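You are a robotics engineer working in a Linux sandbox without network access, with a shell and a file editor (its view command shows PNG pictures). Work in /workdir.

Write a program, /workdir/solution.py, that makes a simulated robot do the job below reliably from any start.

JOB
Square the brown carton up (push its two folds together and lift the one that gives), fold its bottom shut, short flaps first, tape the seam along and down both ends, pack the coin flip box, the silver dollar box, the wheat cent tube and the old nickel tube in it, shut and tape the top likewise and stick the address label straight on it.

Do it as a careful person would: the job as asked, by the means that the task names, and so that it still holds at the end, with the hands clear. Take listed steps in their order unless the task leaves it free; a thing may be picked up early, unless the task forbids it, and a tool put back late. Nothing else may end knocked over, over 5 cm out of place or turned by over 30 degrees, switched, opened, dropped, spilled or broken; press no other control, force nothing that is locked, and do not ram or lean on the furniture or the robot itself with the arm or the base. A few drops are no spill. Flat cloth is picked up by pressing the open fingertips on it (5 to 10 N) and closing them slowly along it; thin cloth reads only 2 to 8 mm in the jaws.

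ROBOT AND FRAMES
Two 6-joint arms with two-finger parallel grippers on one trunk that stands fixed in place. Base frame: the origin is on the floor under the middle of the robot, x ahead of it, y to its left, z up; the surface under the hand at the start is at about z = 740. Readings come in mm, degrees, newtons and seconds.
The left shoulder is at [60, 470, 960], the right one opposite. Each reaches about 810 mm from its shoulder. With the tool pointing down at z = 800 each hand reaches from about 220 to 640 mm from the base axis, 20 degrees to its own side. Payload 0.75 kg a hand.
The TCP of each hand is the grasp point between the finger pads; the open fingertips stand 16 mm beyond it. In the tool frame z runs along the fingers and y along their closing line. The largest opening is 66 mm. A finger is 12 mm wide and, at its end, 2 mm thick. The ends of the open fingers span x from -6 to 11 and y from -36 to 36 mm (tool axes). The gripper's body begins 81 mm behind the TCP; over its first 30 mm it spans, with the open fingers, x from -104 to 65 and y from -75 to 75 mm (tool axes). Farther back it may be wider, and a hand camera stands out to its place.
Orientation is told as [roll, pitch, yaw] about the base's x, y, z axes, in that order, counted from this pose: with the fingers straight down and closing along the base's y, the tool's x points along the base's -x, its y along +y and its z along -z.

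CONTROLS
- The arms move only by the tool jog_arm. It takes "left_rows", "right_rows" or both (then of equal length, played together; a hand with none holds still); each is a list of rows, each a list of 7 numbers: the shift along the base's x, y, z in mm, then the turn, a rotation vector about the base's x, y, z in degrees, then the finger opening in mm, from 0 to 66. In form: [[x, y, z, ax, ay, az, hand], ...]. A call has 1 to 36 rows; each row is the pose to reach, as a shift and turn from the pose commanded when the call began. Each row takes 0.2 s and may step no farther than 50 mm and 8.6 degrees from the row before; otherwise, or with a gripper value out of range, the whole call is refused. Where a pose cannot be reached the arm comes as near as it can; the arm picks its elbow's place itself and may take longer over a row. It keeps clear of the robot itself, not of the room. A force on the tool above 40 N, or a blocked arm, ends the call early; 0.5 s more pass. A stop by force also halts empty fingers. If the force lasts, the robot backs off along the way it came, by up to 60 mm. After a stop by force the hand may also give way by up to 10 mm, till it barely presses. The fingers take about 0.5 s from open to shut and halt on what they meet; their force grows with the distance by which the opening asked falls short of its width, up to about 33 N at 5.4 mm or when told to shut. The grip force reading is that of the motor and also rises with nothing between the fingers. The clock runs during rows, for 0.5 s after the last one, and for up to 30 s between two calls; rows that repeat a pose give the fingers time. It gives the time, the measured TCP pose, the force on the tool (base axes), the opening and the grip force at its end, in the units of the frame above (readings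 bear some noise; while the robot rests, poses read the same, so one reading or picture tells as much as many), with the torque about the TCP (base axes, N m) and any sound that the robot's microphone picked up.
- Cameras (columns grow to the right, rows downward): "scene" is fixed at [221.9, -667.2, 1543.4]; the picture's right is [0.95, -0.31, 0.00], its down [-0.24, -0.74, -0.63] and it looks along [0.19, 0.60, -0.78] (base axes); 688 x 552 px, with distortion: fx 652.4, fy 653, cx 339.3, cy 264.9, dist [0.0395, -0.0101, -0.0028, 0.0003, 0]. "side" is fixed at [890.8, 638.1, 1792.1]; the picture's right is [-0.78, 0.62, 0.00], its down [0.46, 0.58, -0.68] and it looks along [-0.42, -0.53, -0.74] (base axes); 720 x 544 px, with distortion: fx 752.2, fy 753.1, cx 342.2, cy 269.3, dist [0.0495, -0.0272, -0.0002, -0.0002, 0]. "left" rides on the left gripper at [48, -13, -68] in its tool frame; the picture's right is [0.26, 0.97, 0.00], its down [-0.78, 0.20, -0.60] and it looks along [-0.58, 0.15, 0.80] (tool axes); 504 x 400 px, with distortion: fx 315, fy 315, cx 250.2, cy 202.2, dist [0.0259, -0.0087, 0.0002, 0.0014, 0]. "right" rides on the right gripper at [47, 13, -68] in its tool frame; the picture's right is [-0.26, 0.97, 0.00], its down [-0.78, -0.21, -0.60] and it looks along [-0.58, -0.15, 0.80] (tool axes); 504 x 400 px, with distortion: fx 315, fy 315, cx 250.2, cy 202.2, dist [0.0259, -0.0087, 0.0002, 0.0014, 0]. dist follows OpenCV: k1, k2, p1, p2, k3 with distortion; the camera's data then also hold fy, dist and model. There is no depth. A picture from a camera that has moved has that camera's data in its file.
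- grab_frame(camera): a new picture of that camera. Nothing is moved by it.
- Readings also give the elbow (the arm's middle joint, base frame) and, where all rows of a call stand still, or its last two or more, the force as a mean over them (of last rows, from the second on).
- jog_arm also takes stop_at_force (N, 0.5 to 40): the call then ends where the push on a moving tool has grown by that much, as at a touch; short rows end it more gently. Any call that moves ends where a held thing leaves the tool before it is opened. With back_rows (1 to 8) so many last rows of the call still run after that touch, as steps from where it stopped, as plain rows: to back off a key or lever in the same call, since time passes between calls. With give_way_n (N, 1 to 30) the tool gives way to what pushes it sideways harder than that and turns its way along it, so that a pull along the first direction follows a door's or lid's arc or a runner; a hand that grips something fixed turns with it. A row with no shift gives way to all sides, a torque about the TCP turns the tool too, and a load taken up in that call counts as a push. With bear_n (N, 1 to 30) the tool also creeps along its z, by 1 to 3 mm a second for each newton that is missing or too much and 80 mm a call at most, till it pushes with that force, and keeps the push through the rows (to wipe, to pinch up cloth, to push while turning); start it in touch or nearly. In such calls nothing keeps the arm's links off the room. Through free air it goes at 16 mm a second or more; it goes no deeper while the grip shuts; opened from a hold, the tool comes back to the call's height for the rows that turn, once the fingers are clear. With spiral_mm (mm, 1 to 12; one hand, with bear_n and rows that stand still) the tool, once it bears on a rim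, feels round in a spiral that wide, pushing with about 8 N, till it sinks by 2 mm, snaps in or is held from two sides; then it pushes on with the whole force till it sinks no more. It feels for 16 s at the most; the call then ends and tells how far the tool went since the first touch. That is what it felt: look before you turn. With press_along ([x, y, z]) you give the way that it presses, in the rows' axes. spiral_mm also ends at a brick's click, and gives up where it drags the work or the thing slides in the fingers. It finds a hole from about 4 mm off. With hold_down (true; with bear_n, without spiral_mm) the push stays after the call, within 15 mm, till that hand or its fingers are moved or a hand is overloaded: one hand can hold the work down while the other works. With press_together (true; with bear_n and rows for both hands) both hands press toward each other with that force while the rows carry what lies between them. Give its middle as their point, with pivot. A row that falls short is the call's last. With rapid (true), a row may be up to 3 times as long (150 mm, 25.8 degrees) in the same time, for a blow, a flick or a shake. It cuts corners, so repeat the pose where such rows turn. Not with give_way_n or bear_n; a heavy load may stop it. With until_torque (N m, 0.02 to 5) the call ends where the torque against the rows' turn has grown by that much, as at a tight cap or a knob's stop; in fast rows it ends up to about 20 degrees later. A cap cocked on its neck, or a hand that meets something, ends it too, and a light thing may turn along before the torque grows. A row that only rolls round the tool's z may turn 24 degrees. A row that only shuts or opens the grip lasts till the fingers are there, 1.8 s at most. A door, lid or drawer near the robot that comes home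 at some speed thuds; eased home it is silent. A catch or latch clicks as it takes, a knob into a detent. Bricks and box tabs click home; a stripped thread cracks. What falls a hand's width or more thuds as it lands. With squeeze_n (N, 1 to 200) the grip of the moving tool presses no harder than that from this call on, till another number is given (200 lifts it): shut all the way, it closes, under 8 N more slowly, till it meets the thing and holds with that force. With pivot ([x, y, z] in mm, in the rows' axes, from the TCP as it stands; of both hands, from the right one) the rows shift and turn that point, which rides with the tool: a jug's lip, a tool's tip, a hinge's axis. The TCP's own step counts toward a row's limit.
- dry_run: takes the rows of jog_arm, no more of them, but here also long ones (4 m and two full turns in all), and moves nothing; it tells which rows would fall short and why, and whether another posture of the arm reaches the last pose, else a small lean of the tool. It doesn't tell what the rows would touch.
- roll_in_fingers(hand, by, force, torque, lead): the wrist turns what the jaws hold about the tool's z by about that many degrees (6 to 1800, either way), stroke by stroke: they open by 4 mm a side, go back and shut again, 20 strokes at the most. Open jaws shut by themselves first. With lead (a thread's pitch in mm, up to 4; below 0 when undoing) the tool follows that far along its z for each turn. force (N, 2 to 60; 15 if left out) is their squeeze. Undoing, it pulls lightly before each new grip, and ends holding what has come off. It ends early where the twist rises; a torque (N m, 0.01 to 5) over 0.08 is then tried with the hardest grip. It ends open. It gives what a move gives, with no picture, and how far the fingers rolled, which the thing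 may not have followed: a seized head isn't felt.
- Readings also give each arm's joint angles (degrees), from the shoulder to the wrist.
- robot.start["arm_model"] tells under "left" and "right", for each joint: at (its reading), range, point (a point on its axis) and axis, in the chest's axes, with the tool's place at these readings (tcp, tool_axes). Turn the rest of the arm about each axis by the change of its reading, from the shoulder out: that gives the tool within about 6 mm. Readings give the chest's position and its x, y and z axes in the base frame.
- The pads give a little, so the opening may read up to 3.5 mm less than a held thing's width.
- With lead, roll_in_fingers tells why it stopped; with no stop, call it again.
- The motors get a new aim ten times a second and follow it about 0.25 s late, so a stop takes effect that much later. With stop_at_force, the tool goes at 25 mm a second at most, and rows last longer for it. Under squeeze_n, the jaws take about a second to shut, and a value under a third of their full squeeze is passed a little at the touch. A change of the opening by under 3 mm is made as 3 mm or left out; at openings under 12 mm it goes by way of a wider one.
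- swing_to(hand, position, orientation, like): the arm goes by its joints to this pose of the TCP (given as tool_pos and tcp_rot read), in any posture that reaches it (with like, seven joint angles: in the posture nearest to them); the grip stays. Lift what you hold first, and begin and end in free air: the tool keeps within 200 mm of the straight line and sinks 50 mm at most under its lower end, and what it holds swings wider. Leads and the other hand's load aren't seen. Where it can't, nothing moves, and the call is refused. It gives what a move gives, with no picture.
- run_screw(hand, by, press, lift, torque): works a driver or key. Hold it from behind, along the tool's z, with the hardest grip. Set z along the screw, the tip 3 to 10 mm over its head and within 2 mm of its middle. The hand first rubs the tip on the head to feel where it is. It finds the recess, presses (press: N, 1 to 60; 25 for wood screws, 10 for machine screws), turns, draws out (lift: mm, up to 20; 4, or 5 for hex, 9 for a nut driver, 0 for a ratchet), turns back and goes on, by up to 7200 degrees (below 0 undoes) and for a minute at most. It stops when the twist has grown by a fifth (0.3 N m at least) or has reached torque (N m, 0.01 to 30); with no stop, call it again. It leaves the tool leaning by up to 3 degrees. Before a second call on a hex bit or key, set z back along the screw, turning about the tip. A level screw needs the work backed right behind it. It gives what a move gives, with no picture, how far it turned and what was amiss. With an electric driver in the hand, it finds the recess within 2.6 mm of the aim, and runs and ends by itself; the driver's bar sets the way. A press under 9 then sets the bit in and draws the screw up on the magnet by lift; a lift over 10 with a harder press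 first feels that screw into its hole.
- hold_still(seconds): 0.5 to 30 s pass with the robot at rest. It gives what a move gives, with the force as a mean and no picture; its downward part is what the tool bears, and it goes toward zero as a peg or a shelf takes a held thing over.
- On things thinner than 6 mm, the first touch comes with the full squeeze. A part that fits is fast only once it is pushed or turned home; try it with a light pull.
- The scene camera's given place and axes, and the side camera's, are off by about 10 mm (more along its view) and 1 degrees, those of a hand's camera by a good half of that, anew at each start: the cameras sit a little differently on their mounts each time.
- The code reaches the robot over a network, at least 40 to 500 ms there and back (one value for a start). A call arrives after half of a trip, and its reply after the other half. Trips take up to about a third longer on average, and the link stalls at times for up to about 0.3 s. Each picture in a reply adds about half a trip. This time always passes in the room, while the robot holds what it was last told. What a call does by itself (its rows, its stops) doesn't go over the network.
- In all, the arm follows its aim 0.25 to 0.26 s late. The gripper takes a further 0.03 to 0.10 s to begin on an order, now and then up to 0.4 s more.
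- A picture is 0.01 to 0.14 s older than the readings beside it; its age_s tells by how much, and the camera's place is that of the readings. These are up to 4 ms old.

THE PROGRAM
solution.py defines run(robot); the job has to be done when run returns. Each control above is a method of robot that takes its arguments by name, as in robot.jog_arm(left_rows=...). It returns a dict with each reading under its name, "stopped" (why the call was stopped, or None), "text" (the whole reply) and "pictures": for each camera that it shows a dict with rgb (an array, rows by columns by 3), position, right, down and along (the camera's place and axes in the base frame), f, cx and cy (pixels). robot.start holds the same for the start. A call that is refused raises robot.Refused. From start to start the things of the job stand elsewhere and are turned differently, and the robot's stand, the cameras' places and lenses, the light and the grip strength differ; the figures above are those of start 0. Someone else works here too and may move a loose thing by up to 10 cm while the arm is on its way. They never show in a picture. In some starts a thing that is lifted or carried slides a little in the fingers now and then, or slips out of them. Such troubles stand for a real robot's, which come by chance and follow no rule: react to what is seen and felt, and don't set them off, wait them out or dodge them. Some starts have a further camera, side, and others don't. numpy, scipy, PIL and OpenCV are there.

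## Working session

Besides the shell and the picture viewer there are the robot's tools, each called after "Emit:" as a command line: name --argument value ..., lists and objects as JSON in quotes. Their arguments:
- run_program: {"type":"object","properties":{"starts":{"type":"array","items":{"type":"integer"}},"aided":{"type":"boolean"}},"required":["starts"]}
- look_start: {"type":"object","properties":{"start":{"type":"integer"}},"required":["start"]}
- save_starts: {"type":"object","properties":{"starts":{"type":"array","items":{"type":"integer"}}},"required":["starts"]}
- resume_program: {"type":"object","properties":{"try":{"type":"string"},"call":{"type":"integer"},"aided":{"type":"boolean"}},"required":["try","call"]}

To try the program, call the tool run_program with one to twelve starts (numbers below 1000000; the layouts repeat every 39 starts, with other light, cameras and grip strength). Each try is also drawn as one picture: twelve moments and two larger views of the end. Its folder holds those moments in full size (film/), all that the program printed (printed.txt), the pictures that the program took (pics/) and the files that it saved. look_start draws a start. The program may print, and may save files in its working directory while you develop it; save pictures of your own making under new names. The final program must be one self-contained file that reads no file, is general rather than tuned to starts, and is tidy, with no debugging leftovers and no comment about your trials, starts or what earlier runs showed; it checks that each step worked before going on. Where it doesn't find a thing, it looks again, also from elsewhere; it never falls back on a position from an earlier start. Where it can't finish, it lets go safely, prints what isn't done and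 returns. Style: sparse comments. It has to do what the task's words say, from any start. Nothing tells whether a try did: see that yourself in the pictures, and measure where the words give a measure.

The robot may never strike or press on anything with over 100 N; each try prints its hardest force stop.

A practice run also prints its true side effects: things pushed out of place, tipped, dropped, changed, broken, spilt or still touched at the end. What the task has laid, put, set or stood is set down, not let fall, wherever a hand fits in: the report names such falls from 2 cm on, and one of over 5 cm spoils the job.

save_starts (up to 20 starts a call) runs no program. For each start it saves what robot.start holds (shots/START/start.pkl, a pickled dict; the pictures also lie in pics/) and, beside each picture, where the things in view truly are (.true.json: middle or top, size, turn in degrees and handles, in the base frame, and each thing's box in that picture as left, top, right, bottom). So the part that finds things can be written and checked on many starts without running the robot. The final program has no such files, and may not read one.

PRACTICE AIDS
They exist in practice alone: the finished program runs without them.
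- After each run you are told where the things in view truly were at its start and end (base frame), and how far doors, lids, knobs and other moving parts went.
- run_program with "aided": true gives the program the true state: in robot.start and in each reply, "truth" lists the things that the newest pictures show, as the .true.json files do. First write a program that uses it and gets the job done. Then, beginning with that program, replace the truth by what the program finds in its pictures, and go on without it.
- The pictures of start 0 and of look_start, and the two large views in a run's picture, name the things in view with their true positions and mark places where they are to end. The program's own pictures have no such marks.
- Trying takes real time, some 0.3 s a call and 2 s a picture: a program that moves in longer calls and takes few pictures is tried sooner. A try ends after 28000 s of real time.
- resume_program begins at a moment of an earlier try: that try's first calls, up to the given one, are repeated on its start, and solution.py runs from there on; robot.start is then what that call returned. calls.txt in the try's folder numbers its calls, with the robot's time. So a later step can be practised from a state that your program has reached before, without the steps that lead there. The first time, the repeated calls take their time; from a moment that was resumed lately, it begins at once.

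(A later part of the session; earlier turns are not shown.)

```bash
cd /workdir; sed -n '/^def gun_grip/,/^def clasping_ways/p' src/d_ways.py; grep -n "ROLLER\|GUN_\|DIPPED" src/[a-d]_*.py | head -30; sed -n '/def tape_shares/,/def seen_inside/p' src/f_job.py; sed -n '/^def tape_tint/,/^$/p' src/f_job.py; ls runs/106_start100/pics | tail -50 | tr '\n' ' '
```

```text
src/c_fit.py:135:    rims = [circle(hub, 55, 28), circle(hub, 38, 24), circle(ROLLER + 25 * Z, 11, 6)]
src/c_fit.py:138:                    orange=circle(hub, 47, 10)[:, 0], black=[ROLLER + 25 * Z])
src/c_fit.py:145:        edges += [circle(hub + side, 55, 36)[24:], circle(ROLLER + side, 13.5, 12),
src/c_fit.py:147:    edges += [line(rim - 24 * Z, rim + 24 * Z, pitch=5) for rim in (ROLLER + 13.5 * heading(a) for a in (35, 215, 280))]
src/c_fit.py:148:    tape = ROLLER + lattice(range(-52, 11, 4), [0], (-20, -7, 7, 20)) @ about(2, 35).T
src/c_fit.py:149:    beside = ROLLER + np.vstack([lattice((17, 21, 25), [0], range(-21, 22, 6)),
src/c_fit.py:156:    return Way(GUN_GRIP.p + pose[..., :1] * X, about(1, -pose[..., 1]) @ GUN_GRIP.R)
src/c_fit.py:163:        return [(GUN_HEAD, p - (axes @ grip.p[..., None])[..., 0], axes)]
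src/c_fit.py:255:ROLLER = vec(233, -31.5, 0)
src/c_fit.py:256:GUN_GRIP = Way(vec(53, 0, 0), leaning(0, 0, 180))  # the tool in the gun's axes
src/c_fit.py:258:FLAT, LID, GUN, GUN_HEAD, FEEDER, LEAFLET = flat_carton(), taped_lid(), tape_gun(), gun_head(), label_feeder(), leaflet()
src/d_ways.py:205:GUN_WEIGHT = 3.8 * Z
src/d_ways.py:206:GUN_DIP = 46  # held level, the gun would sag by an amount that depends on the grip
src/d_ways.py:207:DIPPED = gun_grip(vec(0, GUN_DIP))
src/d_ways.py:208:GUN_READY = vec(-15, -4, 105, 0, 79, 0)
src/d_ways.py:212:    return Way(level(pose, 769) + about(2, pose[2]) @ GUN_GRIP.p, about(2, pose[2] + twist) @ GUN_GRIP.R, 50)
src/d_ways.py:218:    arc = nose - about(1, np.linspace(0, GUN_DIP - 3, 5)) @ nose - back * X
src/d_ways.py:219:    return [shifted(grasp, x * grasp.R[:, 0] + z * Z, width=0, push=0.7 * GUN_WEIGHT)
src/d_ways.py:233:        lever, force = G @ (ROLLER - grip.p), ahead * box.along - below * Z
src/d_ways.py:234:        torque = np.cross(lever, force) + np.cross(G @ (vec(100, 18, 0) - grip.p), GUN_WEIGHT)
src/d_ways.py:235:        return Way(box.at(along, 0, up + 2) - lever, G @ grip.R, 0, np.r_[force + GUN_WEIGHT, torque])
    def tape_shares(self):
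        """Looks at the shut carton, and tells how much of the right end, the seam and the left end is taped."""
        views = self.see_box(shut(self.box), taped=True)
        box, shares = self.box, []
        for points, normal, arm in (([box.at(-112, 0, -d) for d in (12, 17, 22, 27)], -box.along, self.right),
                                    ([box.at(a, 0, 2) for a in range(-100, 101, 10)], Z, None),
                                    ([box.at(112, 0, -d) for d in (12, 17, 22, 27)], box.along, self.left)):
            tint = tape_tint(views, box, np.array(points), normal)
            if arm and np.isnan(tint).any():
                turn = np.clip(wrap(azimuth_of(-normal) - azimuth_of(points[0] - arm.shoulder)), -70, 70)
                tint = tape_tint(views + self.view_from(arm, points[0], turn, 270, 40), box, np.array(points), normal)
            say('  tape', (100 * tint).round())
            shares.append(np.mean(~(tint < 0.09)))
        return shares

    def seen_inside(self, name):
def tape_tint(views, box, points, normal):
    """How much the carton's colour at points of the seam differs from that beside them; nan where unseen."""
    tint = np.full(len(points), np.nan)
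    for view in views:
        rows, columns = view.pixels(points[:, None] + vec(-14, -8, 8, 14, -44, -38, 38, 44)[:, None] * box.across)
        colour = np.log(cv2.GaussianBlur(view.rgb, (0, 0), 0.8)[rows, columns] + 10.0)
        seen = view.clear[rows, columns].all(1) & (unit(view.eye - points) @ normal > 0.3)
        change = np.median(colour[:, :4], 1) - np.median(colour[:, 4:], 1)
        tint = np.fmax(tint, np.where(seen & (change[:, 0] > -0.3), norm(change), np.nan))
    return tint
246_right.json 246_right.png 248_right.json 248_right.png 249_scene.json 249_scene.png 250_side.json 250_side.png 252_left.json 252_left.png 254_right.json 254_right.png 255_scene.json 255_scene.png 256_side.json 256_side.png 258_right.json 258_right.png 259_left.json 259_left.png 261_right.json 261_right.png 262_scene.json 262_scene.png 263_side.json 263_side.png 281_left.json 281_left.png 283_right.json 283_right.png 284_scene.json 284_scene.png 285_side.json 285_side.png 300_left.json 300_left.png 302_right.json 302_right.png 303_scene.json 303_scene.png 304_side.json 304_side.png 320_left.json 320_left.png 322_right.json 322_right.png 323_scene.json 323_scene.png 324_side.json 324_side.png 
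```

```bash
cd /workdir; sed -n '200,250p' src/d_ways.py; cat tools/shots.py; for n in 100 136 74; do ls runs/106_start$n/pics/*.png | xargs -n1 basename | tr '\n' ' ' | cut -c1-3000; echo; done; sed -n 205,232p runs/106_start100/calls.txt | cut -c1-200
```

```text
    on = touch(box.at(along, 60, 2), R, 13, tip=vec(7, 0, 16))
    return [hold._replace(push=NONE), Way(hold.p + 25 * Z + 15 * box.along, R=hold.R, width=30),
            shifted(on, 35 * Z + 20 * box.along), shifted(on, 10 * Z), on._replace(push=-18 * Z)]


GUN_WEIGHT = 3.8 * Z
GUN_DIP = 46  # held level, the gun would sag by an amount that depends on the grip
DIPPED = gun_grip(vec(0, GUN_DIP))
GUN_READY = vec(-15, -4, 105, 0, 79, 0)


def gun_grasp(pose, twist):
    return Way(level(pose, 769) + about(2, pose[2]) @ GUN_GRIP.p, about(2, pose[2] + twist) @ GUN_GRIP.R, 50)


def gun_lifting_ways(grasp, back):
    """Ways on which the gun is drawn back and then, with its nose on the table, swivels in the rising fingers."""
    nose = vec(192, 0, -27)
    arc = nose - about(1, np.linspace(0, GUN_DIP - 3, 5)) @ nose - back * X
    return [shifted(grasp, x * grasp.R[:, 0] + z * Z, width=0, push=0.7 * GUN_WEIGHT)
            for x, _, z in [NONE, *arc, arc[-1] + 60 * Z]]


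def gun_balls(grip):
    points = np.vstack([circle(vec(128, 24, 0), 28, 6)[:, 0], [(185, 0, 0), (222, -22, 0), (-35, 0, 0)]])
    return np.c_[(points - grip.p) @ grip.R, [32] * 6 + [28, 28, 20]]


def tape_ways(box, grip, lean=0):
    """Runs of the gun: to the right end, on it, up on the seam, along it, on and down the left end, the cut, away."""
    def roller(along, up, angle, ahead=0, below=0):
        u = box.along * cos(angle) + Z * sin(angle)
        G = np.stack([u, np.cross(u, box.across), -box.across], 1) @ about(1, lean)
        lever, force = G @ (ROLLER - grip.p), ahead * box.along - below * Z
        torque = np.cross(lever, force) + np.cross(G @ (vec(100, 18, 0) - grip.p), GUN_WEIGHT)
        return Way(box.at(along, 0, up + 2) - lever, G @ grip.R, 0, np.r_[force + GUN_WEIGHT, torque])

    return [[roller(*row) for row in run] for run in (
        ((-170, 55, -55), (-155, -35, -55)),
        ((-126, -35, -55), (-123, -35, -55, 6)),
        ((-123, -35, -55, 6), (-123, -35, -55, 6), (-123, -15, -55, 6), (-123, 0, -55, 4, -2), (-123, 12, -55, 2, -2),
         (-119, 24, -58), (-101, 24, -65), (-101, 12, -65), (-101, 11, -65, 0, 6)),
        ((-101, 11, -65, 0, 6), (-60, 11, -68, 1, 6), (20, 11, -70, 1, 6)),
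        ((60, 11, -85, 1, 6), (100, 11, -105, 1, 6), (108, 12, -110, 1, 5), (118, 16, -115, 0, 2), (132, 12, -128),
         (132, -5, -146), (122, -8, -146), (115, -8, -146, -4.5), (115, -8, -146, -4.5), (115, -28, -146, -4.5)),
        ((115, -41, -146, -4.5), (115, -41, -146, -4.5), (117, -41, -127, -4.5), (140, -40, -125)),
        ((170, -38, -130), (190, 10, -120), (160, 90, -100), (-60, 90, -70)))]


def clasping_ways(box, path):
    """Left and right ways with the fingertips at the end walls: across, above the table, force and gap for each."""
"""shots.py run n1 n2 ...: montage of logged pictures"""
import sys; sys.path.insert(0,'/workdir/dev')
import os; os.chdir('/tmp')
from dev import *
ims=[]
for arg in sys.argv[1:]:
    if 'start' in arg: S=shots_of('/workdir/runs/'+arg); continue
    n,*crop=arg.split(':'); d=min(S,key=lambda d:abs(d['n']-int(n))); im=cv2.imdecode(d['rgb'],1)
    if crop: x,y,w=map(int,crop[0].split(',')); im=im[y:y+w*4//5,x:x+w]
    im=cv2.resize(im,(500,400),interpolation=cv2.INTER_CUBIC); cv2.putText(im,f"{d['n']} {d['name']}",(4,14),0,.5,(255,255,0),1); ims.append(im)
while len(ims)%3: ims.append(0*ims[0])
cv2.imwrite('/workdir/v/a.jpg',np.vstack([np.hstack(ims[i:i+3]) for i in range(0,len(ims),3)])[...,::-1])
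000_left.png 000_right.png 000_scene.png 000_side.png 007_left.png 008_right.png 009_scene.png 010_side.png 012_left.png 015_left.png 017_left.png 020_left.png 022_left.png 025_left.png 027_left.png 030_left.png 032_left.png 033_scene.png 034_side.png 038_right.png 041_right.png 043_right.png 046_right.png 049_right.png 052_right.png 054_right.png 057_right.png 058_scene.png 059_side.png 064_right.png 065_scene.png 066_side.png 070_right.png 072_right.png 073_scene.png 074_side.png 080_left.png 081_right.png 082_scene.png 083_side.png 096_left.png 098_right.png 099_scene.png 100_side.png 116_left.png 118_right.png 119_scene.png 120_side.png 137_left.png 140_right.png 141_scene.png 142_side.png 150_left.png 152_right.png 153_scene.png 154_side.png 160_left.png 164_right.png 165_scene.png 166_side.png 173_left.png 175_right.png 176_scene.png 177_side.png 204_right.png 207_right.png 208_scene.png 209_side.png 212_right.png 213_scene.png 214_side.png 224_left.png 242_right.png 243_scene.png 244_side.png 246_right.png 248_right.png 249_scene.png 250_side.png 252_left.png 254_right.png 255_scene.png 256_side.png 258_right.png 259_left.png 261_right.png 262_scene.png 263_side.png 281_left.png 283_right.png 284_scene.png 285_side.png 300_left.png 302_right.png 303_scene.png 304_side.png 320_left.png 322_right.png 323_scene.png 324_side.png 

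000_left.png 000_right.png 000_scene.png 000_side.png 007_left.png 008_right.png 009_scene.png 010_side.png 012_left.png 015_left.png 017_left.png 020_left.png 022_left.png 025_left.png 027_left.png 030_left.png 032_left.png 033_scene.png 034_side.png 038_right.png 041_right.png 043_right.png 046_right.png 049_right.png 052_right.png 054_right.png 057_right.png 058_scene.png 059_side.png 066_left.png 067_right.png 068_scene.png 069_side.png 082_left.png 084_right.png 085_scene.png 086_side.png 102_left.png 104_right.png 105_scene.png 106_side.png 124_left.png 126_right.png 127_scene.png 128_side.png 136_left.png 138_right.png 139_scene.png 140_side.png 147_left.png 150_right.png 151_scene.png 152_side.png 159_left.png 161_right.png 162_scene.png 163_side.png 189_right.png 192_right.png 193_scene.png 194_side.png 197_right.png 198_scene.png 199_side.png 209_left.png 227_right.png 228_scene.png 229_side.png 231_left.png 234_right.png 235_scene.png 236_side.png 238_right.png 239_left.png 241_right.png 242_scene.png 243_side.png 251_right.png 252_scene.png 253_side.png 262_left.png 280_right.png 281_scene.png 282_side.png 284_left.png 287_right.png 288_scene.png 289_side.png 291_right.png 303_left.png 305_right.png 306_scene.png 307_side.png 310_left.png 311_scene.png 312_side.png 324_right.png 325_scene.png 326_side.png 331_scene.png 332_side.png 338_right.png 341_left.png 342_scene.png 343_side.png 355_right.png 356_scene.png 357_side.png 362_scene.png 363_side.png 369_right.png 372_left.png 373_scene.png 374_side.png 386_right.png 387_scene.png 388_side.png 393_scene.png 394_side.png 400_right.png 403_left.png 404_scene.png 405_side.png 417_right.png 418_scene.png 419_side.png 424_scene.png 425_side.png 431_right.png 434_left.png 436_right.png 437_scene.png 438_side.png 445_left.png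 447_right.png 448_scene.png 449_side.png 456_left.png 458_right.png 459_scene.png 460_side.png 466_left.png 468_right.png 469_scene.png 470_side.png 476_left.png 478_right.png 479_scene.png 480_side.png 500_right.png 502_right.png 503_scene.png 504_side.png 507_right.png 508_scene.png 509_side.png 518_left.png 535_right.png 536_scene.png 537_side.png 539_left.png 542_right.png 543_scene.png 544_side.png 546_right.png 547_left.png 549_right.png 550_scene.png 551_side.png 565_left.png 568_right.png 569_scene.png 570_side.png 584_left.png 587_right.png 588_scene.png 589_side.png 604_left.png 607_right.png 608_scene.png 609_side.png 

000_left.png 000_right.png 000_scene.png 000_side.png 007_left.png 008_right.png 009_scene.png 010_side.png 012_left.png 015_left.png 017_left.png 020_left.png 022_left.png 025_left.png 027_left.png 030_left.png 032_left.png 033_scene.png 034_side.png 038_right.png 041_right.png 044_right.png 046_right.png 049_right.png 052_right.png 054_right.png 057_right.png 058_scene.png 059_side.png 064_right.png 065_scene.png 066_side.png 070_right.png 072_right.png 073_scene.png 074_side.png 080_left.png 081_right.png 082_scene.png 083_side.png 096_left.png 098_right.png 099_scene.png 100_side.png 116_left.png 118_right.png 119_scene.png 120_side.png 138_left.png 141_right.png 142_scene.png 143_side.png 153_left.png 155_right.png 156_scene.png 157_side.png 163_left.png 167_right.png 168_scene.png 169_side.png 178_left.png 180_right.png 181_scene.png 182_side.png 204_right.png 206_right.png 207_scene.png 208_side.png 211_right.png 212_scene.png 213_side.png 223_left.png 241_right.png 242_scene.png 243_side.png 245_left.png 248_right.png 249_scene.png 250_side.png 252_right.png 264_left.png 266_right.png 267_scene.png 268_side.png 271_left.png 272_scene.png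 273_side.png 287_right.png 288_scene.png 289_side.png 294_scene.png 295_side.png 301_right.png 304_left.png 305_scene.png 306_side.png 318_right.png 319_scene.png 320_side.png 325_scene.png 326_side.png 332_right.png 335_left.png 336_scene.png 337_side.png 349_right.png 350_scene.png 351_side.png 356_scene.png 357_side.png 363_right.png 366_left.png 367_scene.png 368_side.png 380_right.png 381_scene.png 382_side.png 387_scene.png 388_side.png 394_right.png 397_left.png 399_right.png 400_scene.png 401_side.png 408_left.png 410_right.png 411_scene.png 412_side.png 419_left.png 421_right.png 422_scene.png 423_side.png 429_left.png 431_right.png 432_scene.png 433_side.png 439_left.png 441_right.png 442_scene.png 443_side.png 465_right.png 467_right.png 468_scene.png 469_side.png 472_right.png 473_scene.png 474_side.png 483_left.png 500_right.png 501_scene.png 502_side.png 504_right.png 506_right.png 507_scene.png 508_side.png 510_left.png 512_right.png 513_scene.png 514_side.png 516_right.png 520_left.png 521_scene.png 522_side.png 526_left.png 527_scene.png 528_side.png 530_right.png 531_scene.png 532_side.png 554_left.png 556_right.png 557_scene.png 558_side.png 

205 493.9 s jog_arm
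206 498.7 s jog_arm
207 503.1 s jog_arm
208 506.0 s jog_arm
209 506.1 s grab_frame
210 506.2 s grab_frame
211 506.4 s grab_frame
212 514.4 s jog_arm
213 514.5 s grab_frame
214 518.8 s jog_arm
215 518.9 s grab_frame
216 519.1 s grab_frame
217 519.3 s grab_frame
218 525.9 s jog_arm
219 526.0 s grab_frame
220 530.5 s jog_arm
221 530.6 s grab_frame
222 530.8 s grab_frame
223 531.0 s grab_frame
224 535.0 s jog_arm
225 535.1 s grab_frame
226 535.4 s grab_frame
227 539.9 s jog_arm
228 540.0 s grab_frame
229 540.2 s grab_frame
230 540.5 s grab_frame
231 547.4 s jog_arm
232 552.1 s jog_arm
```

```bash
cd /workdir; python3 tools/shots.py 106_start100 252 254 255 256 258 259 106_start136 539 546 547 106_start74 245 248 252
```

```text
(no output)
```

View /workdir/v/a.jpg

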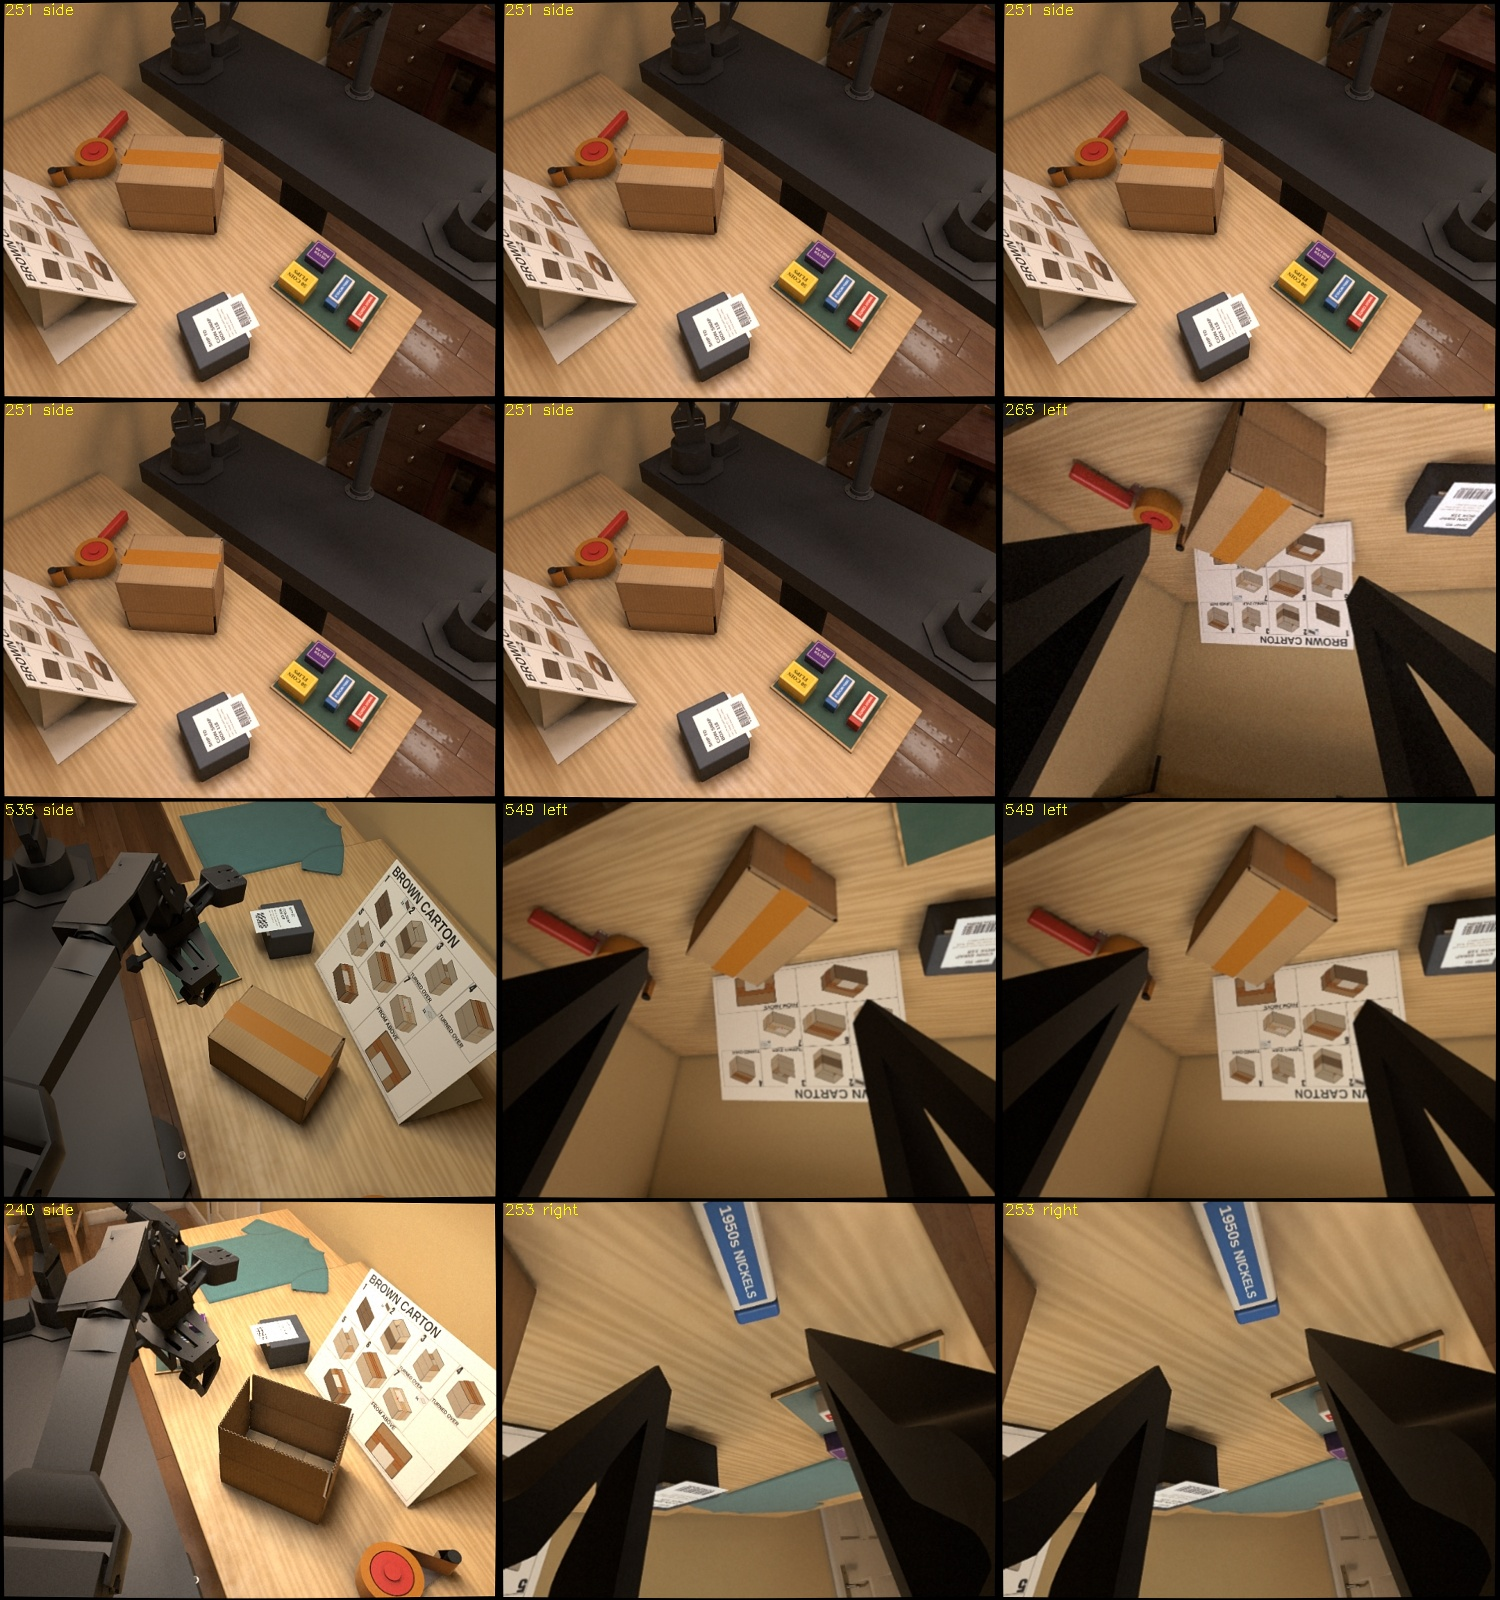

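```bash
cd /workdir; diff /tmp/src_bak7/a_base.py src/a_base.py; sed -n '/^class Arm/,/^class Rig/p' src/a_base.py
```

```text
108a109
> MOST_GIVE = 6.5  # degrees at the shoulder; much more counts as a blocked arm
224c225,226
<         return q + self.trim - self.offset - SAG * weight + GIVE * exerted + sense * friction
---
>         given = GIVE * exerted / max(1, abs(GIVE * exerted)[0] / MOST_GIVE)
>         return q + self.trim - self.offset - SAG * weight + given + sense * friction
416a419
>             resting = {arm: arm.read for arm in self.arms if arm not in steps}
421c424,434
<             self.check(reply, list(steps))
---
>             try:
>                 self.check(reply, list(steps))
>             finally:
>                 for arm in resting if reply['stopped'] else ():
>                     self.press_on(arm, resting[arm])
> 
>     def press_on(self, arm, read):
>         """A stop of one arm also sets the other one's command back to where that stood."""
>         arm.sent, arm.in_step = read, False
>         if arm.push.any():
>             self.play({arm: [(arm.goal, arm.width, arm.push)]}, rest=1)
425a439,440
>         for arm in arms if 'out of reach' in reply['text'] else ():
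>             arm.in_step = False
class Arm:
    def __init__(self, name, side, reply):
        self.name, self.side = name, side
        self.shoulder = vec(60, 470 * side, 960)
        self.mirror = vec(-side, 1, 1, -side, 1, -side)
        self.offset = np.zeros(6)  # true less read joint angles
        self.held, self.grasped = NOTHING, 0  # balls round what is carried, in tool axes, and its width
        self.width = OPEN
        self.idle = True  # free to make room for the other arm
        self.take(reply)
        self.rest_here()

    def take(self, reply):
        self.opening = reply[self.name + '_width']
        self.read_pose = (vec(*reply[self.name + '_tool_pos']),
                          Rotation.from_euler('xyz', reply[self.name + '_tcp_rot'], degrees=True).as_matrix() @ DOWN)
        q = np.delete(reply[self.name + '_joint angles'], 2) * self.mirror
        finer = self.solve(*self.read_pose)
        self.read = finer if finer is not None and abs(finer - q).max() < 0.4 else q

    def rest_here(self):
        self.sense, self.trim, self.push = np.zeros((3, 6))
        self.goal, self.sent = self.q, self.aim(self.q, self.sense, self.push)
        self.in_step = False  # whether the commanded pose is known exactly

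    @property
    def q(self):
        return self.read + self.offset

    @property
    def pose(self):
        return self.links(self.q)[:2]

    @property
    def way(self):
        return Way(*self.links(self.goal)[:2], self.width, self.push)

    @property
    def tip(self):
        p, R = self.pose
        return p + R @ leading_tip(R)

    def links(self, q):
        """Tool point, tool axes, elbow, wrist and joint axes for one or many postures."""
        R, axes = np.eye(3), []
        for joint, axis in enumerate((2, 1, 1, 2, 1, 2)):
            R = R @ about(axis, q[..., joint])
            axes.append(R[..., axis])
            if joint == 1:
                elbow = self.shoulder + R @ UPPER_ARM
        wrist = elbow + FOREARM * axes[3]
        return wrist + HAND * axes[5], R, elbow, wrist, np.array(axes)

    def solve(self, p, R):
        w = p - HAND * R[:, 2] - self.shoulder
        upper, crank = norm(UPPER_ARM), np.arctan2(UPPER_ARM[0], UPPER_ARM[2]) / DEG
        c = (w @ w - upper ** 2 - FOREARM ** 2) / (2 * upper * FOREARM)
        if abs(c) > 1:
            return None
        elbow = np.arccos(c) / DEG
        rise = (np.arctan2(norm(w[:2]), w[2]) - np.arctan2(FOREARM * sin(elbow), upper + FOREARM * c)) / DEG
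        M = (about(2, azimuth_of(w)) @ about(1, rise + elbow)).T @ R
        return vec(azimuth_of(w), rise - crank, elbow + crank, azimuth_of(M[:, 2]),
                   np.arccos(np.clip(M[2, 2], -1, 1)) / DEG, azimuth_of(vec(-M[2, 0], M[2, 1])))

    def weight(self, q):
        """Torques of the arm's own weight on its joints."""
        _, R, elbow, wrist, axes = self.links(q)
        pivots = np.array([self.shoulder] * 2 + [elbow] + [wrist] * 3)
        masses = ((1, .8, self.shoulder + .68 * (elbow - self.shoulder)), (2, .8, elbow + .35 * (wrist - elbow)),
                  (3, .12, elbow + .85 * (wrist - elbow)), (4, .3, wrist + 40 * R[:, 2]),
                  (5, .75, wrist + R @ vec(-12, 0, 100)))
        return sum((np.arange(6) <= joint) * (np.cross(at - pivots, -9.81e-3 * kg * Z) * axes).sum(1)
                   for joint, kg, at in masses)

    def aim(self, q, sense, push):
        """What to command so that the soft, sticky joints come to q while the tool exerts a push."""
        p, _, elbow, wrist, axes = self.links(q)
        exerted = (np.cross(axes, p - np.array([self.shoulder] * 2 + [elbow] + [wrist] * 3)) @ push[:3]
                   + axes @ push[3:]) / 1000
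        weight = self.weight(q)
        friction = STICTION + .07 * abs(weight) * vec(0, 1, 1, 0, 0, 0)
        given = GIVE * exerted / max(1, abs(GIVE * exerted)[0] / MOST_GIVE)
        return q + self.trim - self.offset - SAG * weight + given + sense * friction

    def balls(self, q, width, loaded=True):
        """Centres and radii of balls that cover the fingers, the hand, its load and the arm."""
        fingers = [(x, s * (width / 2 + y), z, r) for s in (-1, 1) for x, y, z, r in
                   ((1, 1, 10, 7), (2, 3, -5, 11), (1, 6, -25, 18), (-14, 10, -52, 18), (16, 10, -52, 18))]
        body = [(0, s * (width / 2 + 14), -74, 22) for s in (-1, 1)]
        body += [(x, y, -97, 21) for x in (-10, 10) for y in (-60, -30, 0, 30, 60)]
        body += [(-13, 0, -125, 32), (-86, -6, -125, 30), (-86, 6, -125, 30), (-55, 0, -132, 22),
                 (53, -13 * self.side, -92, 16), (0, 0, -160, 36), (0, 0, -200, 38)]
        local = np.vstack([fingers, body, self.held[:None if loaded else 0]])
        p, R, elbow, wrist, _ = self.links(q)
        along = vec(0, .2, .4, .6, .8)[:, None]
        centres = [p[..., None, :] + local[:, :3] @ np.swapaxes(R, -1, -2),
                   elbow[..., None, :] + along * (wrist - elbow)[..., None, :],
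                   self.shoulder + (along + .1) * (elbow - self.shoulder)[..., None, :]]
        return np.concatenate(centres, -2), np.r_[local[:, 3], 52, 46, 40, 36, 38, [44] * 5]


class Rig:
```

```bash
cd /workdir; sed -n '/^class Rig/,$p' src/a_base.py
```

```text
class Rig:
    """Both arms, and the blocks that they have to keep clear of."""

    def __init__(self, robot):
        self.robot = robot
        self.left, self.right = Arm('left', 1, robot.start), Arm('right', -1, robot.start)
        self.arms = (self.left, self.right)
        self.heard = ''
        self.chance = np.random.default_rng(0)
        self.things = {'table': [block(vec(600, 0, TABLE - 200), 0, (1200, 2400, 200))],
                       'room': [block(vec(-50, 0, 635), 0, (450, 1300, 200)),
                                block(vec(400, -1000, 600), 0, (1600, 360, 1200))]}

    def call(self, control, **arguments):
        try:
            reply = getattr(self.robot, control)(**arguments)
        except self.robot.Refused as refusal:
            raise Failed(f'{control} was refused: {refusal}')
        if 'left_tool_pos' in reply:
            for arm in self.arms:
                arm.take(reply)
        self.heard += reply.get('heard') or ''
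        return reply

    def other(self, arm):
        return self.right if arm is self.left else self.left

    def gaps(self, points, ignore=()):
        """Signed distance from each point to the nearest thing."""
        centre, axes, half = map(np.array, zip(*[b for name, blocks in self.things.items() if name not in ignore
                                                 for b in blocks]))
        local = (points @ np.hstack(axes)).reshape(points.shape[:-1] + (-1, 3)) - (centre[:, None] @ axes)[:, 0]
        d = abs(local) - half
        return (norm(np.maximum(d, 0)) + np.minimum(d.max(-1), 0)).min(-1)

    def room(self, arm, postures, width, ignore=(), fingers=True, alone=False):
        """Least distance from the arm to anything else, for each posture."""
        centres, radii = arm.balls(postures, width)
        free = (self.gaps(centres, ignore) - radii)[:, 0 if fingers else FINGER_BALLS:-5].min(1)
        return free if alone else np.minimum(free, self.apart(arm, postures) - 20)

    def apart(self, arm, postures):
        """Least distance to the other arm, for each posture."""
        other = self.other(arm)
        (centres, radii), (theirs, sizes) = arm.balls(postures, arm.width), other.balls(other.goal, other.width)
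        return (norm(centres[..., None, :] - theirs) - sizes - radii[:, None]).min((1, 2))

    def ease(self, arm, ways, ignore=('carton',), fingers=False, held=NOTHING):
        """How comfortably a run of poses can be taken: 1 with room to spare, under 0 not at all."""
        postures = [arm.solve(w.p, w.R) for w in ways]
        least = min(slack(q) for q in postures)
        if least < 0:
            return max(least / 20 - 0.5, -1)
        postures = np.array(postures)
        if any(abs(a - b).max() > 100 + norm(turn_of(v.R @ w.R.T)) for a, b, v, w in zip(postures, postures[1:], ways, ways[1:])):
            return -1.0
        kept, arm.held = arm.held, held
        room = self.room(arm, postures, max(w.width or 0 for w in ways), ignore, fingers, alone=True).min()
        arm.held = kept
        return min(1, least / 10, (postures[:, 2].min() - 22) / 25, room / 20)

    def route(self, arm, target):
        """Postures to pass through on a free way to the target."""
        ends = np.array([arm.goal, target])
        at_ends = self.room(arm, ends, arm.width) - 2

        def spare(stops):
            legs = zip([arm.goal] + stops, stops + [target])
            q = np.vstack([np.linspace(a, b, int(abs(a - b)[:3].max() / 2 + abs(a - b)[3:].max() / 6) + 2)
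                           for a, b in legs])
            gone = np.r_[0, np.cumsum(norm(np.diff(arm.links(q)[0], axis=0)))]
            wanted = np.minimum(25, np.minimum(at_ends[0] + gone / 4, at_ends[1] + (gone[-1] - gone) / 4))
            return (self.room(arm, q, arm.width) - wanted).min()

        def raised(q, by):
            p, R = arm.links(q)[:2]
            return arm.solve(p + by * Z, R)

        tries = [[]] + [[raised(ends.mean(0), by)] for by in (60, 130)]
        tries += [[raised(arm.goal, a), raised(target, b)] for a in (50, 120) for b in (50, 120)]
        best, most = [], -np.inf
        for n in range(700):
            if n < len(tries):
                stops = tries[n]
            else:
                base = best if len(best) == 2 and n % 2 else np.linspace(*ends, 4)[1:3] - vec(0, 20, 0, 0, 0, 0)
                spread = vec(12, 12, 15, 30, 20, 40) * self.chance.uniform(0.2, 1.3)
                stops = [q + spread * self.chance.normal(size=6) for q in base]
            if all(slack(q) > 0 for q in stops):
                margin = spare(stops)
                if margin > most:
                    best, most = stops, margin
                if margin >= 0:
                    break
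        if most < -15:
            raise Failed(f'no free way for the {arm.name} arm')
        return best + [target]

    def travel(self, arm, way, rest=0):
        """Goes to a pose through free air."""
        target = way if isinstance(way, np.ndarray) else arm.solve(way.p, way.R)
        if slack(target) < 0:
            raise Failed(f'the {arm.name} arm cannot reach that far')
        if self.other(arm).idle and self.apart(arm, target[None]) < 100:
            self.park(self.other(arm))
        arm.trim = np.zeros(6)
        self.play({arm: self.joint_steps(arm, self.route(arm, target))}, rest)
        if not arm.in_step or norm(arm.pose[0] - arm.way.p) > 9 or abs(arm.q - arm.goal).max() > 20:
            self.swing(arm, arm.goal)

    def park(self, *arms):
        for arm in arms or self.arms:
            if abs(arm.goal - PARKED[arm.name]).max() > 1:
                self.travel(arm, PARKED[arm.name], rest=2)
            arm.idle = True

    def joint_steps(self, arm, stops):
        steps = []
        for a, b in zip([arm.goal] + stops, stops):
            p, R = arm.links(np.linspace(a, b, 21))[:2]
            turn = norm(turn_of(R[1:] @ np.swapaxes(R[:-1], 1, 2))).max()
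            n = int(max(abs(a - b).max() / 8, 20 * turn / 7, 20 * norm(np.diff(p, axis=0)).max() / 35)) + 1
            steps += [(q, arm.width, np.zeros(6)) for q in np.linspace(a, b, n + 1)[1:]]
        return steps

    def move(self, arm, *ways, **options):
        self.move_both({arm: ways}, **options)

    def move_both(self, runs, step=25, turn=6, rest=1, **options):
        """Goes in straight lines from pose to pose, the arms in step with each other."""
        steps = {arm: [] for arm in runs}
        at = {arm: arm.way for arm in runs}
        for ways in zip(*runs.values()):
            to = {arm: Way(w.p, w.R, at[arm].width if w.width is None else w.width, wrench(w.push))
                  for arm, w in zip(runs, ways)}
            n = int(max(max(norm(b.p - a.p) / step, norm(turn_of(b.R @ a.R.T)) / turn, norm((b.push - a.push)[:3]) / 3)
                        for a, b in zip(at.values(), to.values())) + 0.999) or 1
            for arm in runs:
                a, b = at[arm], to[arm]
                for k in np.arange(1, n + 1) / n:
                    q = arm.solve(a.p + k * (b.p - a.p), turned(k * turn_of(b.R @ a.R.T)) @ a.R)
                    if slack(q) < -3 or abs(q - (steps[arm][-1][0] if steps[arm] else arm.goal)).max() > 90:
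                        raise Failed(f'the {arm.name} arm cannot follow that line')
                    steps[arm].append((q, b.width, a.push + k * (b.push - a.push)))
            at = to
        self.play(steps, rest, **options)

    def grip(self, arm, width, **options):
        self.move(arm, arm.way._replace(width=width), rest=2, **options)
        return arm.opening

    def play(self, steps, rest=0, **options):
        """Sends rows of (posture, opening, push), split so that none is too long."""
        count = max(map(len, steps.values())) + rest
        last = {arm: (arm.goal, arm.sense, arm.sent) for arm in steps}
        rows = []
        for i in range(count):
            row, parts = {}, 1
            for arm, run in steps.items():
                q, width, push = run[min(i, len(run) - 1)]
                sense = np.clip(last[arm][1] + (q - last[arm][0]) / 0.15, -1, 1)
                row[arm] = (q, sense, arm.aim(q, sense, push), width, push)
                p, R = arm.links(np.array([last[arm][2], row[arm][2]]))[:2]
                parts = max(parts, int(max(norm(p[1] - p[0]) / 45, norm(turn_of(R[1] @ R[0].T)) / 8)) + 1)
            for k in np.arange(1, parts + 1) / parts:
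                rows.append({arm: (*r[:2], last[arm][2] + k * (r[2] - last[arm][2]), *r[3:]) for arm, r in row.items()})
            last = row
        for first in range(0, len(rows), 36):
            batch = rows[first:first + 36]
            arguments = {}
            for arm in steps:
                p, R = arm.links(np.array([arm.sent] + [row[arm][2] for row in batch]))[:2]
                widths = [row[arm][3] for row in batch]
                arguments[arm.name + '_rows'] = np.c_[p[1:] - p[0], turn_of(R[1:] @ R[0].T), widths].tolist()
            resting = {arm: arm.read for arm in self.arms if arm not in steps}
            reply = self.call('jog_arm', **arguments, **options)
            for arm in steps:
                arm.goal, arm.sense, arm.sent, arm.width, arm.push = batch[-1][arm]
                arm.idle = False
            try:
                self.check(reply, list(steps))
            finally:
                for arm in resting if reply['stopped'] else ():
                    self.press_on(arm, resting[arm])

    def press_on(self, arm, read):
        """A stop of one arm also sets the other one's command back to where that stood."""
        arm.sent, arm.in_step = read, False
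        if arm.push.any():
            self.play({arm: [(arm.goal, arm.width, arm.push)]}, rest=1)

    def check(self, reply, arms):
        """Raises if a move was stopped or fell short, or if a hand has lost its load."""
        stopped = reply['stopped'] or ''
        for arm in arms if 'out of reach' in reply['text'] else ():
            arm.in_step = False
        short = 'out of reach' in reply['text'] and any(norm(arm.pose[0] - arm.way.p) > 15 for arm in arms)
        emptied = [arm for arm in arms if len(arm.held) and (arm.opening < arm.grasped / 2 - 2
                                                              or 'left the tool' in stopped and arm.name in stopped)]
        for arm in arms if stopped or short else ():
            arm.rest_here()
            if arm.opening > arm.width + 5 and not len(arm.held):
                arm.width = arm.opening
        for arm in emptied:
            arm.held = NOTHING
        if emptied:
            raise Slipped('the load has slipped out of the fingers')
        if stopped or short:
            raise Failed(stopped or 'the arm fell short of its way')

    def swing(self, arm, q):
        """A short move by the joints, after which the commanded pose is known exactly."""
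        sense, push = np.sign(q - arm.goal), np.zeros(6)
        sent = arm.aim(q, sense, push)
        p, R = arm.links(sent)[:2]
        self.call('swing_to', hand=arm.name, position=p.tolist(), like=np.insert(sent * arm.mirror, 2, 0).tolist(),
                  orientation=Rotation.from_matrix(R @ DOWN).as_euler('xyz', degrees=True).tolist())
        arm.goal, arm.sense, arm.sent, arm.push, arm.in_step = q, sense, sent, push, True

    def settle(self, arm):
        """Takes out what is left between the wanted and the measured pose."""
        for _ in range(3):
            p, R = arm.pose
            if norm(p - arm.way.p) < 2.5 and norm(turn_of(R @ arm.way.R.T)) < 1.5:
                return
            short = arm.goal - arm.q
            arm.trim = np.clip(arm.trim + 0.7 * short, -2, 2)
            arm.sense = np.clip(arm.sense + short / 0.3, -1, 1)
            self.play({arm: [(arm.goal, arm.width, arm.push)]}, rest=1)
```

```bash
cd /workdir; sed -n '/def run_tape/,/def present_gun/p;/def close/,/def flip/p' /tmp/src_bak7/g_job.py; grep -n "^GIVE\|^SAG\|^STICTION" src/a_base.py; for f in $(ls -d runs/* | sort -t/ -k2 -n | tail -75); do if grep -q "tape \[" $f/out.txt 2>/dev/null; then echo -n "$f: "; grep "tape \[" $f/out.txt | awk '{ if (NF<9) printf "%s ", $0; else printf "| "; }' | sed 's/  tape //g; s/\.//g'; echo; fi; done
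```

```text
    def run_tape(self, grip, first_strip):
        """Tells whether the strip was heard to run unbroken from end to end."""
        left, right, box = self.left, self.right, self.box
        start, first, second, cut, away = self.taping(box, grip)
        self.move(right, *start, rest=2)
        self.heard = ''
        self.move(right, *first, step=6, turn=3, rest=2)
        say('  heard', self.heard.count('rip'), self.heard.count('snap'))
        if first_strip and self.heard.count('rip') < 3:
            raise Failed('the tape does not take')
        self.move(left, *self.side_hold(box, left.way), step=12, rest=2)
        self.move(right, *second, step=6, turn=3, rest=2)
        say('  heard', self.heard.count('rip'), self.heard.count('snap'))
        unbroken = 'snap' not in self.heard
        self.move(right, *cut, step=6, turn=3, rest=2)
        say('  heard', self.heard.count('rip'), self.heard.count('snap'))
        self.move(right, *away, step=18)
        return unbroken

    def present_gun(self):
    def close(self):
        """Shuts the flaps and tapes them, over again where the tape has gaps."""
        self.attempt(self.shut_short_flaps, tries=4, then=self.look_again)
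        held = False
        for _ in range(4):
            self.attempt(self.hold_seam if held else self.shut_long_flaps, tries=4, then=self.look_again)
            unbroken = self.tape(not held)
            shares = self.tape_shares() if held or self.heard.count('rip') >= 3 else (0, 0, 0)
            if (unbroken or held) and min(shares) > 0.7 and shares[1] > 0.9:
                return
            held = shares[1] > 0.3
            if not held:
                self.look_again()
        if not held:
            raise Failed('the tape does not hold the flaps')
        self.doubts.append('the tape may have gaps')

    def flip(self):
107:SAG = vec(.13, .13, .1, .65, .42, 1.8)  # degrees for each N m of the arm's own weight
108:GIVE = vec(.76, .21, .21, .9, .43, 2)  # degrees for each N m that the tool is to exert
110:STICTION = vec(.07, .14, .1, .12, .14, .18)
runs/080_start0: [nan nan nan nan] | [27 26 25 25] 
runs/084_start2: [12  5  9  7] | [-1  0  1  1] [19  9  8  5] | [55 54 52 52] [17  7  9  4] | [55 53 54 54] [18  7  5  5] | [54 53 53 53] 
runs/085_start12: [nan nan nan nan] | [96 94 93 92] 
runs/085_start7: [36 34 24 26] | [74 71 70 70] 
runs/091_start47: [nan nan nan nan] | [98 97 92 93] [nan nan nan nan] | [52 47 46 48] 
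runs/091_start53: [2 1 2 1] | [81 78 78 71] [36 37 34 37] | [74 74 74 76] [36 37 39 32] | [70 63 69 67] 
runs/093_start42: [19 17 16 15] | [71 66 65 65] [23 23 27 28] | [57 54 54 54] 
runs/100_start119: [14 12 12 13] | [90 87 83 83] [22 25 25 27] | [64 61 58 57] 
runs/100_start120: [14 12 11 12] | [85 80 79 74] [24 27 29 26] | [59 60 57 57] 
runs/100_start52: [14 15 15 14] | [96 97 94 90] [2 5 3 2] | [51 52 50 50] [27 22 26 26] | [54 52 52 49] 
runs/100_start56: [15 12 13 13] | [93 87 85 85] 
runs/100_start74: [11 11 14 14] | [88 80 77 80] 
runs/106_start100: [16 14 16 18] | [0 1 3 4] 
runs/106_start123: [15 16 15 16] | [82 79 84 81] [27 26 27 29] | [56 55 52 52] 
runs/106_start128: [ 4  3 19 18] | [4 1 2 3] 
runs/106_start133: [44 41 40 39] | [74 76 74 71] [37 35 39 34] | [51 51 47 46] 
runs/106_start136: [14  8 13  9] | [62 63 60 59] [12 11 10 13] | [65 59 59 61] [20 20 27 25] | [4 4 2 1] 
runs/106_start137: [14 15 10 11] | [68 64 65 64] [25 21 19 25] | [3 3 1 1] 
runs/106_start74: [10 10 11 10] | [97 96 95 90] [20 19 17 22] | [56 56 52 49] 
runs/106_start77: [ 2  9 17 23] | [7 2 1 1] 
```

```bash
cd /workdir; tail -32 runs/100_start74/out.txt | cut -c1-220; for r in 104_start74 105_start74; do echo == $r; cat runs/$r/out.txt | cut -c1-250 | tail -22; done; cat dev/slow.py
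```

```text
#497 box [ 421.1 -145.8  124.9   87.2   83.1   62.4   -0.3   -5. ] m25 true l83(0,-1,0) r64(3,1,0) n0(0,2,0) f-1(2,-1,0)
#507 box [ 422.8 -147.8  124.8   87.3   82.1   81.8   -1.    -4. ] m28 true l83(-1,0,0) r83(3,1,0) n0(1,3,0) f-1(2,-1,0)
#525 Fl30 #526 Fl30 #529 Fl29 #532 box [ 426.7 -149.4  126.    91.5   92.8   90.3   87.9   88.4] m27 true l92(-3,-1,0) r92(0,1,0) n90(0,1,0) f90(-3,-2,0)
#537 gun [ 389.1 -492.6   21.4] m42 err [8.1 3.4 1.4] 
  grip r 21.9 9.9N   grip r 21.6 32.3N   gun in hand [-9.7 41.5] 40.17371
   true gun tilt (88, 0)
  heard 2 1
  TROUBLE the tape does not take
#562 gun [ 392.1 -490.8   21.6] m43 err [7.1 4.2 0.6] 
#568 box [ 424.6 -146.3  125.8   88.    91.7   93.7   87.7   88. ] m25 true l90(2,-1,0) r90(5,1,0) n90(1,2,0) f90(6,-2,0)
  TROUBLE shut_long_flaps the flap is not between the fingers
#588 box [ 424.4 -146.3  125.7   88.4   95.4   95.7   88.5   88.3] m25 true l90(2,-1,0) r90(5,1,0) n90(1,2,0) f90(5,-2,0)
  TROUBLE shut_long_flaps the flap is not between the fingers
#607 box [ 424.  -146.5  125.8   87.9   93.7   83.4   87.6   87.9] m23 true l90(2,-1,0) r90(5,0,0) n90(1,2,0) f90(6,-3,0)
  TROUBLE shut_long_flaps the flap is not between the fingers
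#625 box [ 424.  -146.4  125.6   88.2   92.5   83.9   87.3   88.3] m23 true l90(2,-1,0) r90(5,-0,0) n90(1,2,0) f90(6,-3,0)
  TROUBLE shut_long_flaps the flap is not between the fingers
save(str(i)); say(f'== {i} {step.__name__} done, real {time.time()-t0:.0f}')
                    ~~~~^^
  File "/workdir/dev/sol.py", line 2137, in close
    self.attempt(self.hold_seam if held else self.shut_long_flaps, tries=4, then=self.look_again)
    ~~~~~~~~~~~~^^^^^^^^^^^^^^^^^^^^^^^^^^^^^^^^^^^^^^^^^^^^^^^^^^^^^^^^^^^^^^^^^^^^^^^^^^^^^^^^^
  File "/workdir/dev/sol.py", line 1802, in attempt
    return step(*arguments)
  File "/workdir/dev/sol.py", line 2017, in shut_long_flaps
    self.pinch(left, pinch)
    ~~~~~~~~~~^^^^^^^^^^^^^
  File "/workdir/dev/sol.py", line 1845, in pinch
    raise Failed('the flap is not between the fingers')
sol.Failed: the flap is not between the fingers

doubts [] times {'swing_to': [11.0, 12.0, 12.0, 0.0], 'jog_arm': [435.0, 1365.0, 1451.0, 909.0], 'grab_frame': [186.0, 179.0, 0.0, 0.0]}
== 104_start74
    leg 10 r err [-3.   0.7 -8.1] dq [-0.3  0.1  2.3  4.2 -1.1 -2.2] q [ 10.   8. 104.  57.  43. -50.]
#584 r [ 467.1 -207.6 1011.6] w21.6 F[ 6.1  2.  -0.8] ([366.0, -197.0, 790.0], 126.0, 90) rt90 r89 bt90 ft90 b91 lt90 l89
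    leg 11 r err [-3.  -0.  -7.3] dq [-0.2 -0.1  2.4  5.4 -1.6 -3.3] q [ 23.   2. 111.  52.  32. -40.]
 2153, in close
    unbroken = self.tape(not held)
  File "/workdir/dev/sol.py", line 2137, in tape
    unbroken = self.run_tape(grip, first_strip)
  File "/workdir/dev/sol.py", line 2108, in run_tape
    self.move(right, *first, step=6, turn=3, rest=2)
    ~~~~~~~~~^^^^^^^^^^^^^^^^^^^^^^^^^^^^^^^^^^^^^^^
  File "/workdir/dev/dev.py", line 41, in move
    super().move(arm,*ways,**k)
    ~~~~~~~~~~~~^^^^^^^^^^^^^^^
  File "/workdir/dev/sol.py", line 371, in move
    self.move_both({arm: ways}, **options)
    ~~~~~~~~~~~~~~^^^^^^^^^^^^^^^^^^^^^^^^
  File "/workdir/dev/slow.py", line 16, in move_both
    if stop: raise KeyError('enough')
             ^^^^^^^^^^^^^^^^^^^^^^^^
KeyError: 'enough'

doubts [] times {'jog_arm': [75.0, 202.0, 220.0, 126.0], 'grab_frame': [48.0, 42.0, 0.0, 0.0]}
== 105_start74
    leg 10 r err [ 13.6 -33.1  -0.4] dq [-3.8 -0.1 -0.  -1.  -0.6 -5. ] q [  7.   4.  93.  42.  51. -38.]
#258 r [ 467.3 -201.9 1089.1] w21.9 F[6.6 0.7 1.1] ([492.0, -93.0, 864.0], 124.0, 90) rb90 bb90 r88 fb90 b92 lb90 rt-0 bt-1
    leg 11 r err [-0.7  0.  -5.6] dq [ 0.1  0.3  0.5 -0.1 -0.1  0.3] q [ 25.  -1.  99.  33.  42. -19.]
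 2155, in close
    unbroken = self.tape(not held)
  File "/workdir/dev/sol.py", line 2139, in tape
    unbroken = self.run_tape(grip, first_strip)
  File "/workdir/dev/sol.py", line 2110, in run_tape
    self.move(right, *first, step=6, turn=3, rest=2)
    ~~~~~~~~~^^^^^^^^^^^^^^^^^^^^^^^^^^^^^^^^^^^^^^^
  File "/workdir/dev/dev.py", line 41, in move
    super().move(arm,*ways,**k)
    ~~~~~~~~~~~~^^^^^^^^^^^^^^^
  File "/workdir/dev/sol.py", line 371, in move
    self.move_both({arm: ways}, **options)
    ~~~~~~~~~~~~~~^^^^^^^^^^^^^^^^^^^^^^^^
  File "/workdir/dev/slow.py", line 16, in move_both
    if stop: raise KeyError('enough')
             ^^^^^^^^^^^^^^^^^^^^^^^^
KeyError: 'enough'

doubts [] times {'jog_arm': [80.0, 181.0, 235.0, 139.0], 'grab_frame': [48.0, 40.0, 0.0, 0.0], 'swing_to': [3.0, 2.0, 3.0, 0.0]}
from dev import *
def slow(j,when,cams=('scene','right'),split=1,stop=True):
    """splits the chosen move_both into single legs and looks after each"""
    mb=j.move_both
    def mid(a,b,k): return Way(a.p+k*(b.p-a.p),turned(k*turn_of(b.R@a.R.T))@a.R,b.width,wrench(a.push)+k*(wrench(b.push)-wrench(a.push)))
    def move_both(runs,**k):
        if not when(runs): return mb(runs,**k)
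        pickle.dump(j.state(),open('st_p.pkl','wb')); say('SAVED p',j.n)
        n=len(list(runs.values())[0]); j.watch=cams
        for i in range(n):
            at={a:a.way for a in runs}
            for s in range(1,split+1):
                mb({a:[mid(at[a],w[i],s/split)] for a,w in runs.items()},**dict(k,rest=k.get('rest',1) if i==n-1 and s==split else 0))
                say('    leg',i,*[f'{a.name[0]} err {a.pose[0]-a.way.p} dq {a.q-a.goal} q {a.q.round()}' for a in runs])
        j.watch=()
        if stop: raise KeyError('enough')
    j.move_both=move_both
```

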